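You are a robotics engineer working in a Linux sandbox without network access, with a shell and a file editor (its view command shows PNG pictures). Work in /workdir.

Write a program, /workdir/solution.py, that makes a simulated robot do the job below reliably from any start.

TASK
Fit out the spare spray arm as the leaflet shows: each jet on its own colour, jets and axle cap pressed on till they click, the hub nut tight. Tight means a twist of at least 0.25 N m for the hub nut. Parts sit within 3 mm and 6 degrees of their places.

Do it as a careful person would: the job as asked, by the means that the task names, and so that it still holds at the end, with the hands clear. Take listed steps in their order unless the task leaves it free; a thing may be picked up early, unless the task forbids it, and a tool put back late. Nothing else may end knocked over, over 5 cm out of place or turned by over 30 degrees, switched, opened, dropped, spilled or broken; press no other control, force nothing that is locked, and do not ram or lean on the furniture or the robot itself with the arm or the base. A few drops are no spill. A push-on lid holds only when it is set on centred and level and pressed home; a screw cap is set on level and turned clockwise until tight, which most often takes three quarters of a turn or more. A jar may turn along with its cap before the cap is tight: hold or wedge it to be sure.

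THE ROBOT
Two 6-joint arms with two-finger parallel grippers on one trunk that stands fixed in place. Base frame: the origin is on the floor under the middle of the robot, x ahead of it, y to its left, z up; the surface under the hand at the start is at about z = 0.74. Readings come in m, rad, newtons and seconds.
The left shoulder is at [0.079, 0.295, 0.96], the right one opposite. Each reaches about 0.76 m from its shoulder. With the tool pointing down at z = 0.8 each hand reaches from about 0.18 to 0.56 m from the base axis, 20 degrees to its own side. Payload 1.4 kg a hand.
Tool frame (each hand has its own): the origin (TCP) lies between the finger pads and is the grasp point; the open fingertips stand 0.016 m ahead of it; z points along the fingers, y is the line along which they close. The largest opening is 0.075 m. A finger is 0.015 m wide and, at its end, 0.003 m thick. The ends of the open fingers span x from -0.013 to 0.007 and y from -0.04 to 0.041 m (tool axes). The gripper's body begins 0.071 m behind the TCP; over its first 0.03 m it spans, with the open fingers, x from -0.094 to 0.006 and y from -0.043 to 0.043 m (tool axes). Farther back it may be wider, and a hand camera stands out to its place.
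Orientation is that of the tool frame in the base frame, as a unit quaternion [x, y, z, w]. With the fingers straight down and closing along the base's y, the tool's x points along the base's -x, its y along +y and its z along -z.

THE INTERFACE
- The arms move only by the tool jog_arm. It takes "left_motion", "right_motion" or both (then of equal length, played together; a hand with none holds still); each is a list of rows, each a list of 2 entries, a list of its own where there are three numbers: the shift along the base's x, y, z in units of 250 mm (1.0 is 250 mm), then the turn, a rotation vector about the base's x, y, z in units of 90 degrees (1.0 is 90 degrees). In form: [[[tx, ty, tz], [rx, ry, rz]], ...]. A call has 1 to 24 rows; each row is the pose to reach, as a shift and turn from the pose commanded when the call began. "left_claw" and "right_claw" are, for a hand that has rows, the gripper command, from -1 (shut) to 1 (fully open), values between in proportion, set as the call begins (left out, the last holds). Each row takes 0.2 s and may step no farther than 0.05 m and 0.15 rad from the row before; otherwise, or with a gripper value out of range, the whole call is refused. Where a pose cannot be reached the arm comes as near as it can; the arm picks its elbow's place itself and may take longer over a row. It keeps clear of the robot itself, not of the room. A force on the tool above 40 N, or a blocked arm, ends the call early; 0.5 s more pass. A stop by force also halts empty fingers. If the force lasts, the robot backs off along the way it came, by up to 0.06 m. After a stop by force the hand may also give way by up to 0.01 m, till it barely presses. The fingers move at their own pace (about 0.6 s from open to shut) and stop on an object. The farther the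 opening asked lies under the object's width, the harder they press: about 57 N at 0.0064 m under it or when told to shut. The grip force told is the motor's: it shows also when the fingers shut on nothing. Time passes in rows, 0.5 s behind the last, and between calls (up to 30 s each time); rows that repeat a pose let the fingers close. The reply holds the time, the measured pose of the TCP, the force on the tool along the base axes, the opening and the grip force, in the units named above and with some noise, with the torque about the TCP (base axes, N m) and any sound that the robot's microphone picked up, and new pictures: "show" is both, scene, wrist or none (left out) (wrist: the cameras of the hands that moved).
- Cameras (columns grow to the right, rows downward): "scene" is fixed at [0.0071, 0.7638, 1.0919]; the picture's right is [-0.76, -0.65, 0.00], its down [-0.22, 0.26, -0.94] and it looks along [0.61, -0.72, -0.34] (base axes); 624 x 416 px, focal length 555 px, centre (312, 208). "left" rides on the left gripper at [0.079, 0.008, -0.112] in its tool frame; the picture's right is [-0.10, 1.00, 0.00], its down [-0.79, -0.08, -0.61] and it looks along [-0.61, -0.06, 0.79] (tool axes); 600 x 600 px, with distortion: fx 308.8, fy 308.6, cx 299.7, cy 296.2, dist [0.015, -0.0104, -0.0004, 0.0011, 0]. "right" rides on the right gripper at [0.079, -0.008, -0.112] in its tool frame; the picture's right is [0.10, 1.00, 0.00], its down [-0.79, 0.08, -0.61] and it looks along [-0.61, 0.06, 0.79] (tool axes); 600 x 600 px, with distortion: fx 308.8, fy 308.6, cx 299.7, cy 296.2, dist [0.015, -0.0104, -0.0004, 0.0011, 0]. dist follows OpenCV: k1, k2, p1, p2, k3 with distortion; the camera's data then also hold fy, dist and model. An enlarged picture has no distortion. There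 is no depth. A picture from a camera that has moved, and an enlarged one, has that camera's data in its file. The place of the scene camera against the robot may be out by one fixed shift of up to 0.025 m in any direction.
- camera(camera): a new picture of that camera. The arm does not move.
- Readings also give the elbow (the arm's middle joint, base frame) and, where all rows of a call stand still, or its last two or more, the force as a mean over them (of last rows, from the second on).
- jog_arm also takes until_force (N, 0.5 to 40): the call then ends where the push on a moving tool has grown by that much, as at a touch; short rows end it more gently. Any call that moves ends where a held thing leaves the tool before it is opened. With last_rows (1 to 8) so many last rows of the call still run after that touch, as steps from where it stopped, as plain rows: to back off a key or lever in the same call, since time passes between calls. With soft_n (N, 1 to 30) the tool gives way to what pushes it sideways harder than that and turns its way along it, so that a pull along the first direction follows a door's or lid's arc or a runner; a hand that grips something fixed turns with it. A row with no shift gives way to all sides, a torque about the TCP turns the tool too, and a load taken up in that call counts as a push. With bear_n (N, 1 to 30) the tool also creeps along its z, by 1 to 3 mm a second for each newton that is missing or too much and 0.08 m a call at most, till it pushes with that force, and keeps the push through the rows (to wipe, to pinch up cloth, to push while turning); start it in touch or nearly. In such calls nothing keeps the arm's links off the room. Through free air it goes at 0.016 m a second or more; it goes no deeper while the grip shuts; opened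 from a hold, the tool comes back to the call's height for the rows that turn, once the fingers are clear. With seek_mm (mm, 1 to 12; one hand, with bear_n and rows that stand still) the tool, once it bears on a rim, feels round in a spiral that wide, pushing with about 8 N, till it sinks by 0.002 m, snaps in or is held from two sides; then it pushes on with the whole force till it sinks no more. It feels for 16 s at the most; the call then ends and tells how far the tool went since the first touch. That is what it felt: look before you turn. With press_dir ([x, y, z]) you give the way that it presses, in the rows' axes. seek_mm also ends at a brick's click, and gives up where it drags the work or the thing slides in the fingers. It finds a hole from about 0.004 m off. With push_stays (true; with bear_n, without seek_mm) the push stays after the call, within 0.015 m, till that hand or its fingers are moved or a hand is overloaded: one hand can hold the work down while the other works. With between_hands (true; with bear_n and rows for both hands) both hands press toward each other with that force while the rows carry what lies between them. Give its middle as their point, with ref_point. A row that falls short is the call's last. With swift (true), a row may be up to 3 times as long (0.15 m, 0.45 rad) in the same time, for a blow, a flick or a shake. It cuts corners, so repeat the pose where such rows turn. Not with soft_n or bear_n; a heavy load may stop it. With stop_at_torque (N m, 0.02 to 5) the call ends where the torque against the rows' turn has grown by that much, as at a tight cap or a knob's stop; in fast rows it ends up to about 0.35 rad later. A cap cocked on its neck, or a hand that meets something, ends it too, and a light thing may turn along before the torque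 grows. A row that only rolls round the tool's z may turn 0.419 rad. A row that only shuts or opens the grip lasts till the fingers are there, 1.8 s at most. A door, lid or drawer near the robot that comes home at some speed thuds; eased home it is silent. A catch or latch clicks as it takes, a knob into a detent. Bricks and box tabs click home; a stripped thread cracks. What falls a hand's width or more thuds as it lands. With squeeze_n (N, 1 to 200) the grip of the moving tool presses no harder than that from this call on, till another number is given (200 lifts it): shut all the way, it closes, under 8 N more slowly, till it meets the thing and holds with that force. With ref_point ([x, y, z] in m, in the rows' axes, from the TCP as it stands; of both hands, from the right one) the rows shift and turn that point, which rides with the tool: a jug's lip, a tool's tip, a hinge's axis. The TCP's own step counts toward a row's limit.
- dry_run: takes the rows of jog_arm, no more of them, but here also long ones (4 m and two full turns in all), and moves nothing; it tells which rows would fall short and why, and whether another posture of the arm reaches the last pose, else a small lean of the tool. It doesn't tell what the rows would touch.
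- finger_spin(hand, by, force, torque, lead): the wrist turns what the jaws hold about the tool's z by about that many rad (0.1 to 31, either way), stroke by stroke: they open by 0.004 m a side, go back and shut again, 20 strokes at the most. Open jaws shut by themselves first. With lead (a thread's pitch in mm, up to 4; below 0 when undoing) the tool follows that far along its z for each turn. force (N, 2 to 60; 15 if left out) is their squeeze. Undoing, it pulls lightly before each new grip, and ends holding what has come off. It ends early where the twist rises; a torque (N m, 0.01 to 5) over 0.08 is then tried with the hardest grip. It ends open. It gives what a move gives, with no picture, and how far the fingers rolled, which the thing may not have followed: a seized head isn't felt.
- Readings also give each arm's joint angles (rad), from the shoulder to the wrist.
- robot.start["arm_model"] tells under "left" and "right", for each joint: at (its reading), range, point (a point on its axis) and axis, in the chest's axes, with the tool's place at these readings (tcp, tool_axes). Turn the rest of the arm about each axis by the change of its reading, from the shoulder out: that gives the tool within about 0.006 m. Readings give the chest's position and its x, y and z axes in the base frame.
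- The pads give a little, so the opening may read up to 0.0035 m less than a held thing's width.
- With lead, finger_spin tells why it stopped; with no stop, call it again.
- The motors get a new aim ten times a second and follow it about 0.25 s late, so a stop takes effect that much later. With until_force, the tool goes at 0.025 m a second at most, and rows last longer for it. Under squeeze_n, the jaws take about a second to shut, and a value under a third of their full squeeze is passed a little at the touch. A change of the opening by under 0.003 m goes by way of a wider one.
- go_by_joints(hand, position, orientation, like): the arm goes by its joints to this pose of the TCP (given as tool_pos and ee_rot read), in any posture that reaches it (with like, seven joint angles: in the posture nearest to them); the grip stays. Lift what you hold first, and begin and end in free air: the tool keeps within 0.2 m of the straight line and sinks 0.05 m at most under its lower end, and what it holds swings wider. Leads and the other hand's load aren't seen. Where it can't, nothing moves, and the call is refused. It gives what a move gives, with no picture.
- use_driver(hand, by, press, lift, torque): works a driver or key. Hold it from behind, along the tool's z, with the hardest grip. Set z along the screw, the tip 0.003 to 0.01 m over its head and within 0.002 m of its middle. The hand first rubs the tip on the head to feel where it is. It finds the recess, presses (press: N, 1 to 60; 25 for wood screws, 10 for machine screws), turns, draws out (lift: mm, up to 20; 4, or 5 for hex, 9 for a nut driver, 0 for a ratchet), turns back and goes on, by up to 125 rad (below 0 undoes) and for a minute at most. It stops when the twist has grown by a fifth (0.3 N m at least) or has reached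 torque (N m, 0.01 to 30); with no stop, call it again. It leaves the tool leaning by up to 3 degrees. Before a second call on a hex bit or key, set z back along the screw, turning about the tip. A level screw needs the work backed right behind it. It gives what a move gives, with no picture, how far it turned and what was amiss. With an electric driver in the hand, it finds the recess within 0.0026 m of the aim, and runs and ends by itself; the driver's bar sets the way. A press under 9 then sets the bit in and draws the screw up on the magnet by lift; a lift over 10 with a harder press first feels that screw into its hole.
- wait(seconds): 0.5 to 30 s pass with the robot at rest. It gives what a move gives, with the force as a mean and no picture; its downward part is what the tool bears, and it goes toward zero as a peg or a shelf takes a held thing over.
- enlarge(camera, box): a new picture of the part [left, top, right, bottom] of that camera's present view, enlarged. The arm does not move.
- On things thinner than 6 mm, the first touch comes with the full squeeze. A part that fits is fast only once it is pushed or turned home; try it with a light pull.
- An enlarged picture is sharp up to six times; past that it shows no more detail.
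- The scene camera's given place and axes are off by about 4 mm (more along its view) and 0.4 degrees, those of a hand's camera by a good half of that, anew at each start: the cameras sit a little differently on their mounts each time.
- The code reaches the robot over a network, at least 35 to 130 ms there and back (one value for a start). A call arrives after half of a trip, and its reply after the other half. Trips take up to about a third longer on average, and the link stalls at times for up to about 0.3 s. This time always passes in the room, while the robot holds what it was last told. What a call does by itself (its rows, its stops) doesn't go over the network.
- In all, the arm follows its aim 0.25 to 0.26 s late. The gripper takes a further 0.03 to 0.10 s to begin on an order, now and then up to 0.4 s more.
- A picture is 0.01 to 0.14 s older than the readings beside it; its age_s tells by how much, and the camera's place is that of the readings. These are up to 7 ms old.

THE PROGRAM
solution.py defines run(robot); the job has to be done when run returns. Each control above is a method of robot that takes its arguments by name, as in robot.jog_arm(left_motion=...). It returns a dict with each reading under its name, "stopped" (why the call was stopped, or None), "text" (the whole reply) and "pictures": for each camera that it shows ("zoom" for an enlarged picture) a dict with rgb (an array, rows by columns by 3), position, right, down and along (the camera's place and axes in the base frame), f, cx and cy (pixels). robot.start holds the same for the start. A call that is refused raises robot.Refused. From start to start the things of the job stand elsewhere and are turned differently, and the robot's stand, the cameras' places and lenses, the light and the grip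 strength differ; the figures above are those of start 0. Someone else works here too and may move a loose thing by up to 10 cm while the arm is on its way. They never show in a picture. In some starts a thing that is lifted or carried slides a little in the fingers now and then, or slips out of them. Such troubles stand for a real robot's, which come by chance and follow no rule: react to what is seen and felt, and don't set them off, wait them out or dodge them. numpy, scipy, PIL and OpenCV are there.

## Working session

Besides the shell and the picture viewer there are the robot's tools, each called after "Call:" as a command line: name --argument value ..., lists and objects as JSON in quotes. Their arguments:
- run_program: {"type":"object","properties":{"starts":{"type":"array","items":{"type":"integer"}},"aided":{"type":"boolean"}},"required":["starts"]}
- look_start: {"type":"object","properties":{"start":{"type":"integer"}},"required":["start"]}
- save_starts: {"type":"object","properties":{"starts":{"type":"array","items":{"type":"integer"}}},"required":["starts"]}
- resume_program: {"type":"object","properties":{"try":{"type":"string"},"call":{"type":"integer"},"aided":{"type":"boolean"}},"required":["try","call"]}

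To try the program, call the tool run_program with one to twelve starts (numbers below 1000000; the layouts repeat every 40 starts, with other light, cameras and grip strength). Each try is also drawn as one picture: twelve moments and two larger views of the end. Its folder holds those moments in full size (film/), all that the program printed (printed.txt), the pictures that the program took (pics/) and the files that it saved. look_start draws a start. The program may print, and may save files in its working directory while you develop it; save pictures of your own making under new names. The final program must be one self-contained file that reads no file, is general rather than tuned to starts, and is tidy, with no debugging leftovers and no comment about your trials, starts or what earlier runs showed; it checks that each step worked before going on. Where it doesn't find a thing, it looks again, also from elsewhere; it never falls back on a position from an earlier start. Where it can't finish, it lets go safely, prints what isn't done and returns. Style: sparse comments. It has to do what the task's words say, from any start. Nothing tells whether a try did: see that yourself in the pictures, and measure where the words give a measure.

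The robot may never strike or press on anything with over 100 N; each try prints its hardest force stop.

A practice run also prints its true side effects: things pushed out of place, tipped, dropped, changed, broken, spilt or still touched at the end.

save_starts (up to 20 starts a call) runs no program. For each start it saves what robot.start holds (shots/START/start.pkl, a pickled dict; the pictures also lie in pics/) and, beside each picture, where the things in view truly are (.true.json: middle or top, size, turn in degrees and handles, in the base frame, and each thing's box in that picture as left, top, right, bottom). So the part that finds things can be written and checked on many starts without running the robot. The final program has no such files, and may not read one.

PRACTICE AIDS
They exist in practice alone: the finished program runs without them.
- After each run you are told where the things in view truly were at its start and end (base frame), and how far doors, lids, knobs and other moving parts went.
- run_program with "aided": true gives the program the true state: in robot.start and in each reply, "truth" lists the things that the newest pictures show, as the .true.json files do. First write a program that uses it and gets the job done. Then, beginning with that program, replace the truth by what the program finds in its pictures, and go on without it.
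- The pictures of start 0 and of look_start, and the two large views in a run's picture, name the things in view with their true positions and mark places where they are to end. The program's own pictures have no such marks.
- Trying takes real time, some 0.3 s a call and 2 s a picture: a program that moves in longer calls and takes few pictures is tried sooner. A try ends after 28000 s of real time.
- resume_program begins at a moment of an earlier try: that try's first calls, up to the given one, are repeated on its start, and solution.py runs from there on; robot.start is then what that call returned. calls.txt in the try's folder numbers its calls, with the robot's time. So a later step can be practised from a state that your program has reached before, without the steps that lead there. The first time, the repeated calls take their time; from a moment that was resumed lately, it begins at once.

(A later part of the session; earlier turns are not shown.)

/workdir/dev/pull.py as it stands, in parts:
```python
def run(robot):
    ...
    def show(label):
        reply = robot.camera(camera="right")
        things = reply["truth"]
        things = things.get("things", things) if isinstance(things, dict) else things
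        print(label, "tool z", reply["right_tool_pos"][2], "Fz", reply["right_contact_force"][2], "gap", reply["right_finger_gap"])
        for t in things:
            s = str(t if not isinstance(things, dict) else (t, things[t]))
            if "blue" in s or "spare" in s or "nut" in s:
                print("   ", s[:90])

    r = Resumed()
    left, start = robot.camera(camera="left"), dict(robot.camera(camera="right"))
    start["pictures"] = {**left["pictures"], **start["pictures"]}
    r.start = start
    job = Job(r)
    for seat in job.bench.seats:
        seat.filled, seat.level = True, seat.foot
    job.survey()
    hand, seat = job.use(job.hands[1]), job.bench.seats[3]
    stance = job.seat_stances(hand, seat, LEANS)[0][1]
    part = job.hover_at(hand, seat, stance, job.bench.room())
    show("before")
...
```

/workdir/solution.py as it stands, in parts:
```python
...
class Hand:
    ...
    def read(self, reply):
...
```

```bash
cd /workdir; cp dev/final_033.py solution.py; cmp solution.py runs/036_start689/solution.py && echo restored; d=$(ls -d runs/* | tail -1); echo $d; cut -c1-110 $d/printed.txt | head -40
```

```text
restored
runs/037_start689
Traceback (most recent call last):
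  File "solution.py", line 2059, in run
    job = Job(r)
  File "solution.py", line 1425, in __init__
    self.hands = [Hand(robot, name, self.calibration) for name in ("left", "right")]
                  ~~~~^^^^^^^^^^^^^^^^^^^^^^^^^^^^^^^
  File "solution.py", line 1173, in __init__
    self.read(robot.start)
    ~~~~~~~~~^^^^^^^^^^^^^
  File "solution.py", line 1185, in read
    self.reading = get("tool_pos"), Rotation.from_quat(get("ee_rot")).as_matrix()
                   ~~~^^^^^^^^^^^^
  File "solution.py", line 1182, in get
    return np.array(reply[f"{self.name}_{key}"])
                    ~~~~~^^^^^^^^^^^^^^^^^^^^^^
KeyError: 'left_tool_pos'
```

```bash
cd /workdir; python3 - <<'E'
s=open('dev/pull.py').read()
s=s.replace('''    left, start = robot.camera(camera="left"), dict(robot.camera(camera="right"))
    start["pictures"] = {**left["pictures"], **start["pictures"]}
''','''    start = dict(robot.wait(seconds=0.5))
    start["pictures"] = {n: robot.camera(camera=n)["pictures"][n] for n in ("left", "right")}
''')
s=s.replace('''        print(label,''','''        reply = robot.wait(seconds=0.5)
        print(label,''')
open('dev/pull.py','w').write(s)
E
cat src/*.py dev/pull.py > solution.py
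```

```text
(no output)
```

Call:
resume_program --try "036_start689" --call 668 --aided true

```text
start 689: the program ran to its end; ended at 1044 s after 61 calls; force stops 0; side effects: arm jet3 is still touched; picture: runs/038_start689/film.png
truly, at the start (base frame, m): spare spray arm middle [0.515, -0.161, 0.766], turned -88.0 degrees; hub seal middle [0.454, 0.137, 0.755], turned -90.0 degrees; bearing bush middle [0.307, -0.039, 0.746], turned 59.0 degrees; thrust washer middle [0.529, -0.46, 0.754], turned -90.0 degrees; spray disc middle [0.377, -0.497, 0.751], turned -124.0 degrees; red spray jet middle [0.672, -0.007, 0.748], turned -54.0 degrees; blue spray jet middle [0.512, 0.222, 0.752], turned 50.0 degrees; yellow spray jet middle [0.319, -0.404, 0.748], turned 82.0 degrees; blue spray jet middle [0.553, 0.241, 0.752], turned 27.0 degrees; yellow spray jet middle [0.339, 0.066, 0.748], turned 119.0 degrees; blue spray jet middle [0.717, -0.548, 0.748], turned 70.0 degrees; red spray jet middle [0.33, 0.17, 0.748], turned -60.0 degrees; hub nut middle [0.376, 0.011, 0.748], turned -139.0 degrees; axle cap middle [0.493, -0.436, 0.752], turned -129.0 degrees; green glass cloth middle [0.476, 0.39, 0.764], its own corners [[0.521, 0.433, 0.743], [0.487, 0.328, 0.741], [0.533, 0.345, 0.773], [0.449, 0.5, 0.741]], 20% lying open; grey narrow tray middle [0.489, 0.173, 0.747], turned -90.0 degrees
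truly, at the end (base frame, m): spare spray arm middle [0.521, -0.166, 0.775], turned -91.0 degrees; hub seal middle [0.52, -0.166, 0.772], turned -127.0 degrees; bearing bush middle [0.521, -0.166, 0.781], turned 35.0 degrees; spray disc middle [0.519, -0.317, 0.776], turned -67.0 degrees; red spray jet middle [0.519, -0.364, 0.77], turned -101.0 degrees; blue spray jet middle [0.525, -0.011, 0.778], turned 14.0 degrees; yellow spray jet middle [0.514, -0.226, 0.773], turned 119.0 degrees; blue spray jet middle [0.527, -0.094, 0.776], turned 75.0 degrees; yellow spray jet middle [0.518, -0.051, 0.777], turned 96.0 degrees; blue spray jet middle [0.525, -0.263, 0.772], turned 93.0 degrees; red spray jet middle [0.523, 0.029, 0.779], turned -70.0 degrees; hub nut middle [0.521, -0.167, 0.795], turned -170.0 degrees; axle cap middle [0.519, -0.316, 0.791], turned -51.0 degrees; grey narrow tray middle [0.489, 0.172, 0.747], turned -90.0 degrees; spray arm leaflet middle [0.8, -0.225, 0.873], turned -92.0 degrees; green glass cloth middle [0.476, 0.39, 0.764], its own corners [[0.521, 0.433, 0.743], [0.487, 0.328, 0.741], [0.533, 0.345, 0.773], [0.449, 0.5, 0.741]], 20% lying open
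0.52, -0.167, 0.766], 'size': [0.426, 0.058, 0.053]
    {'name': 'blue spray jet', 'centre': [0.525, -0.012, 0.766], 'size': [0.016, 0.016, 0.016]
    {'name': 'blue spray jet', 'centre': [0.527, -0.095, 0.767], 'size': [0.016, 0.016, 0.016]
    {'name': 'blue spray jet', 'centre': [0.524, -0.264, 0.766], 'size': [0.016, 0.016, 0.016]
    {'name': 'hub nut', 'centre': [0.52, -0.167, 0.786], 'size': [0.042, 0.042, 0.017], 'yaw':
gripped tool z 0.7756 Fz -0.5 gap 0.0145
    {'name': 'spare spray arm', 'centre': [0.52, -0.167, 0.767], 'size': [0.426, 0.058, 0.053]
    {'name': 'blue spray jet', 'centre': [0.524, -0.012, 0.766], 'size': [0.016, 0.016, 0.016]
    {'name': 'blue spray jet', 'centre': [0.526, -0.095, 0.766], 'size': [0.016, 0.016, 0.016]
    {'name': 'blue spray jet', 'centre': [0.524, -0.264, 0.766], 'size': [0.016, 0.016, 0.016]
    {'name': 'hub nut', 'centre': [0.52, -0.167, 0.786], 'size': [0.042, 0.042, 0.017], 'yaw':
pulled 5 tool z 0.7772 Fz -3.7 gap 0.0145
    {'name': 'spare spray arm', 'centre': [0.52, -0.167, 0.767], 'size': [0.426, 0.058, 0.053]
    {'name': 'blue spray jet', 'centre': [0.524, -0.012, 0.766], 'size': [0.016, 0.016, 0.016]
    {'name': 'blue spray jet', 'centre': [0.526, -0.095, 0.766], 'size': [0.016, 0.016, 0.016]
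    {'name': 'blue spray jet', 'centre': [0.524, -0.264, 0.766], 'size': [0.016, 0.016, 0.016]
    {'name': 'hub nut', 'centre': [0.52, -0.167, 0.787], 'size': [0.042, 0.042, 0.017], 'yaw':
pulled 10 tool z 0.7813 Fz -4.0 gap 0.0145
    {'name': 'spare spray arm', 'centre': [0.52, -0.167, 0.77], 'size': [0.426, 0.058, 0.053],
    {'name': 'blue spray jet', 'centre': [0.525, -0.012, 0.771], 'size': [0.016, 0.016, 0.016]
    {'name': 'blue spray jet', 'centre': [0.527, -0.094, 0.77], 'size': [0.016, 0.016, 0.016],
    {'name': 'blue spray jet', 'centre': [0.524, -0.264, 0.767], 'size': [0.016, 0.016, 0.016]
    {'name': 'hub nut', 'centre': [0.52, -0.167, 0.79], 'size': [0.042, 0.042, 0.017], 'yaw': 
pulled 15 tool z 0.787 Fz -3.9 gap 0.0145
    {'name': 'spare spray arm', 'centre': [0.521, -0.166, 0.775], 'size': [0.426, 0.058, 0.053
    {'name': 'blue spray jet', 'centre': [0.525, -0.011, 0.778], 'size': [0.016, 0.016, 0.016]
    {'name': 'blue spray jet', 'centre': [0.527, -0.094, 0.776], 'size': [0.016, 0.016, 0.016]
    {'name': 'blue spray jet', 'centre': [0.525, -0.263, 0.772], 'size': [0.016, 0.016, 0.016]
    {'name': 'hub nut', 'centre': [0.521, -0.166, 0.795], 'size': [0.042, 0.042, 0.017], 'yaw'
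```

```bash
cd /workdir; cp dev/final_033.py solution.py; cmp solution.py runs/036_start689/solution.py && echo restored
```

```text
restored
```

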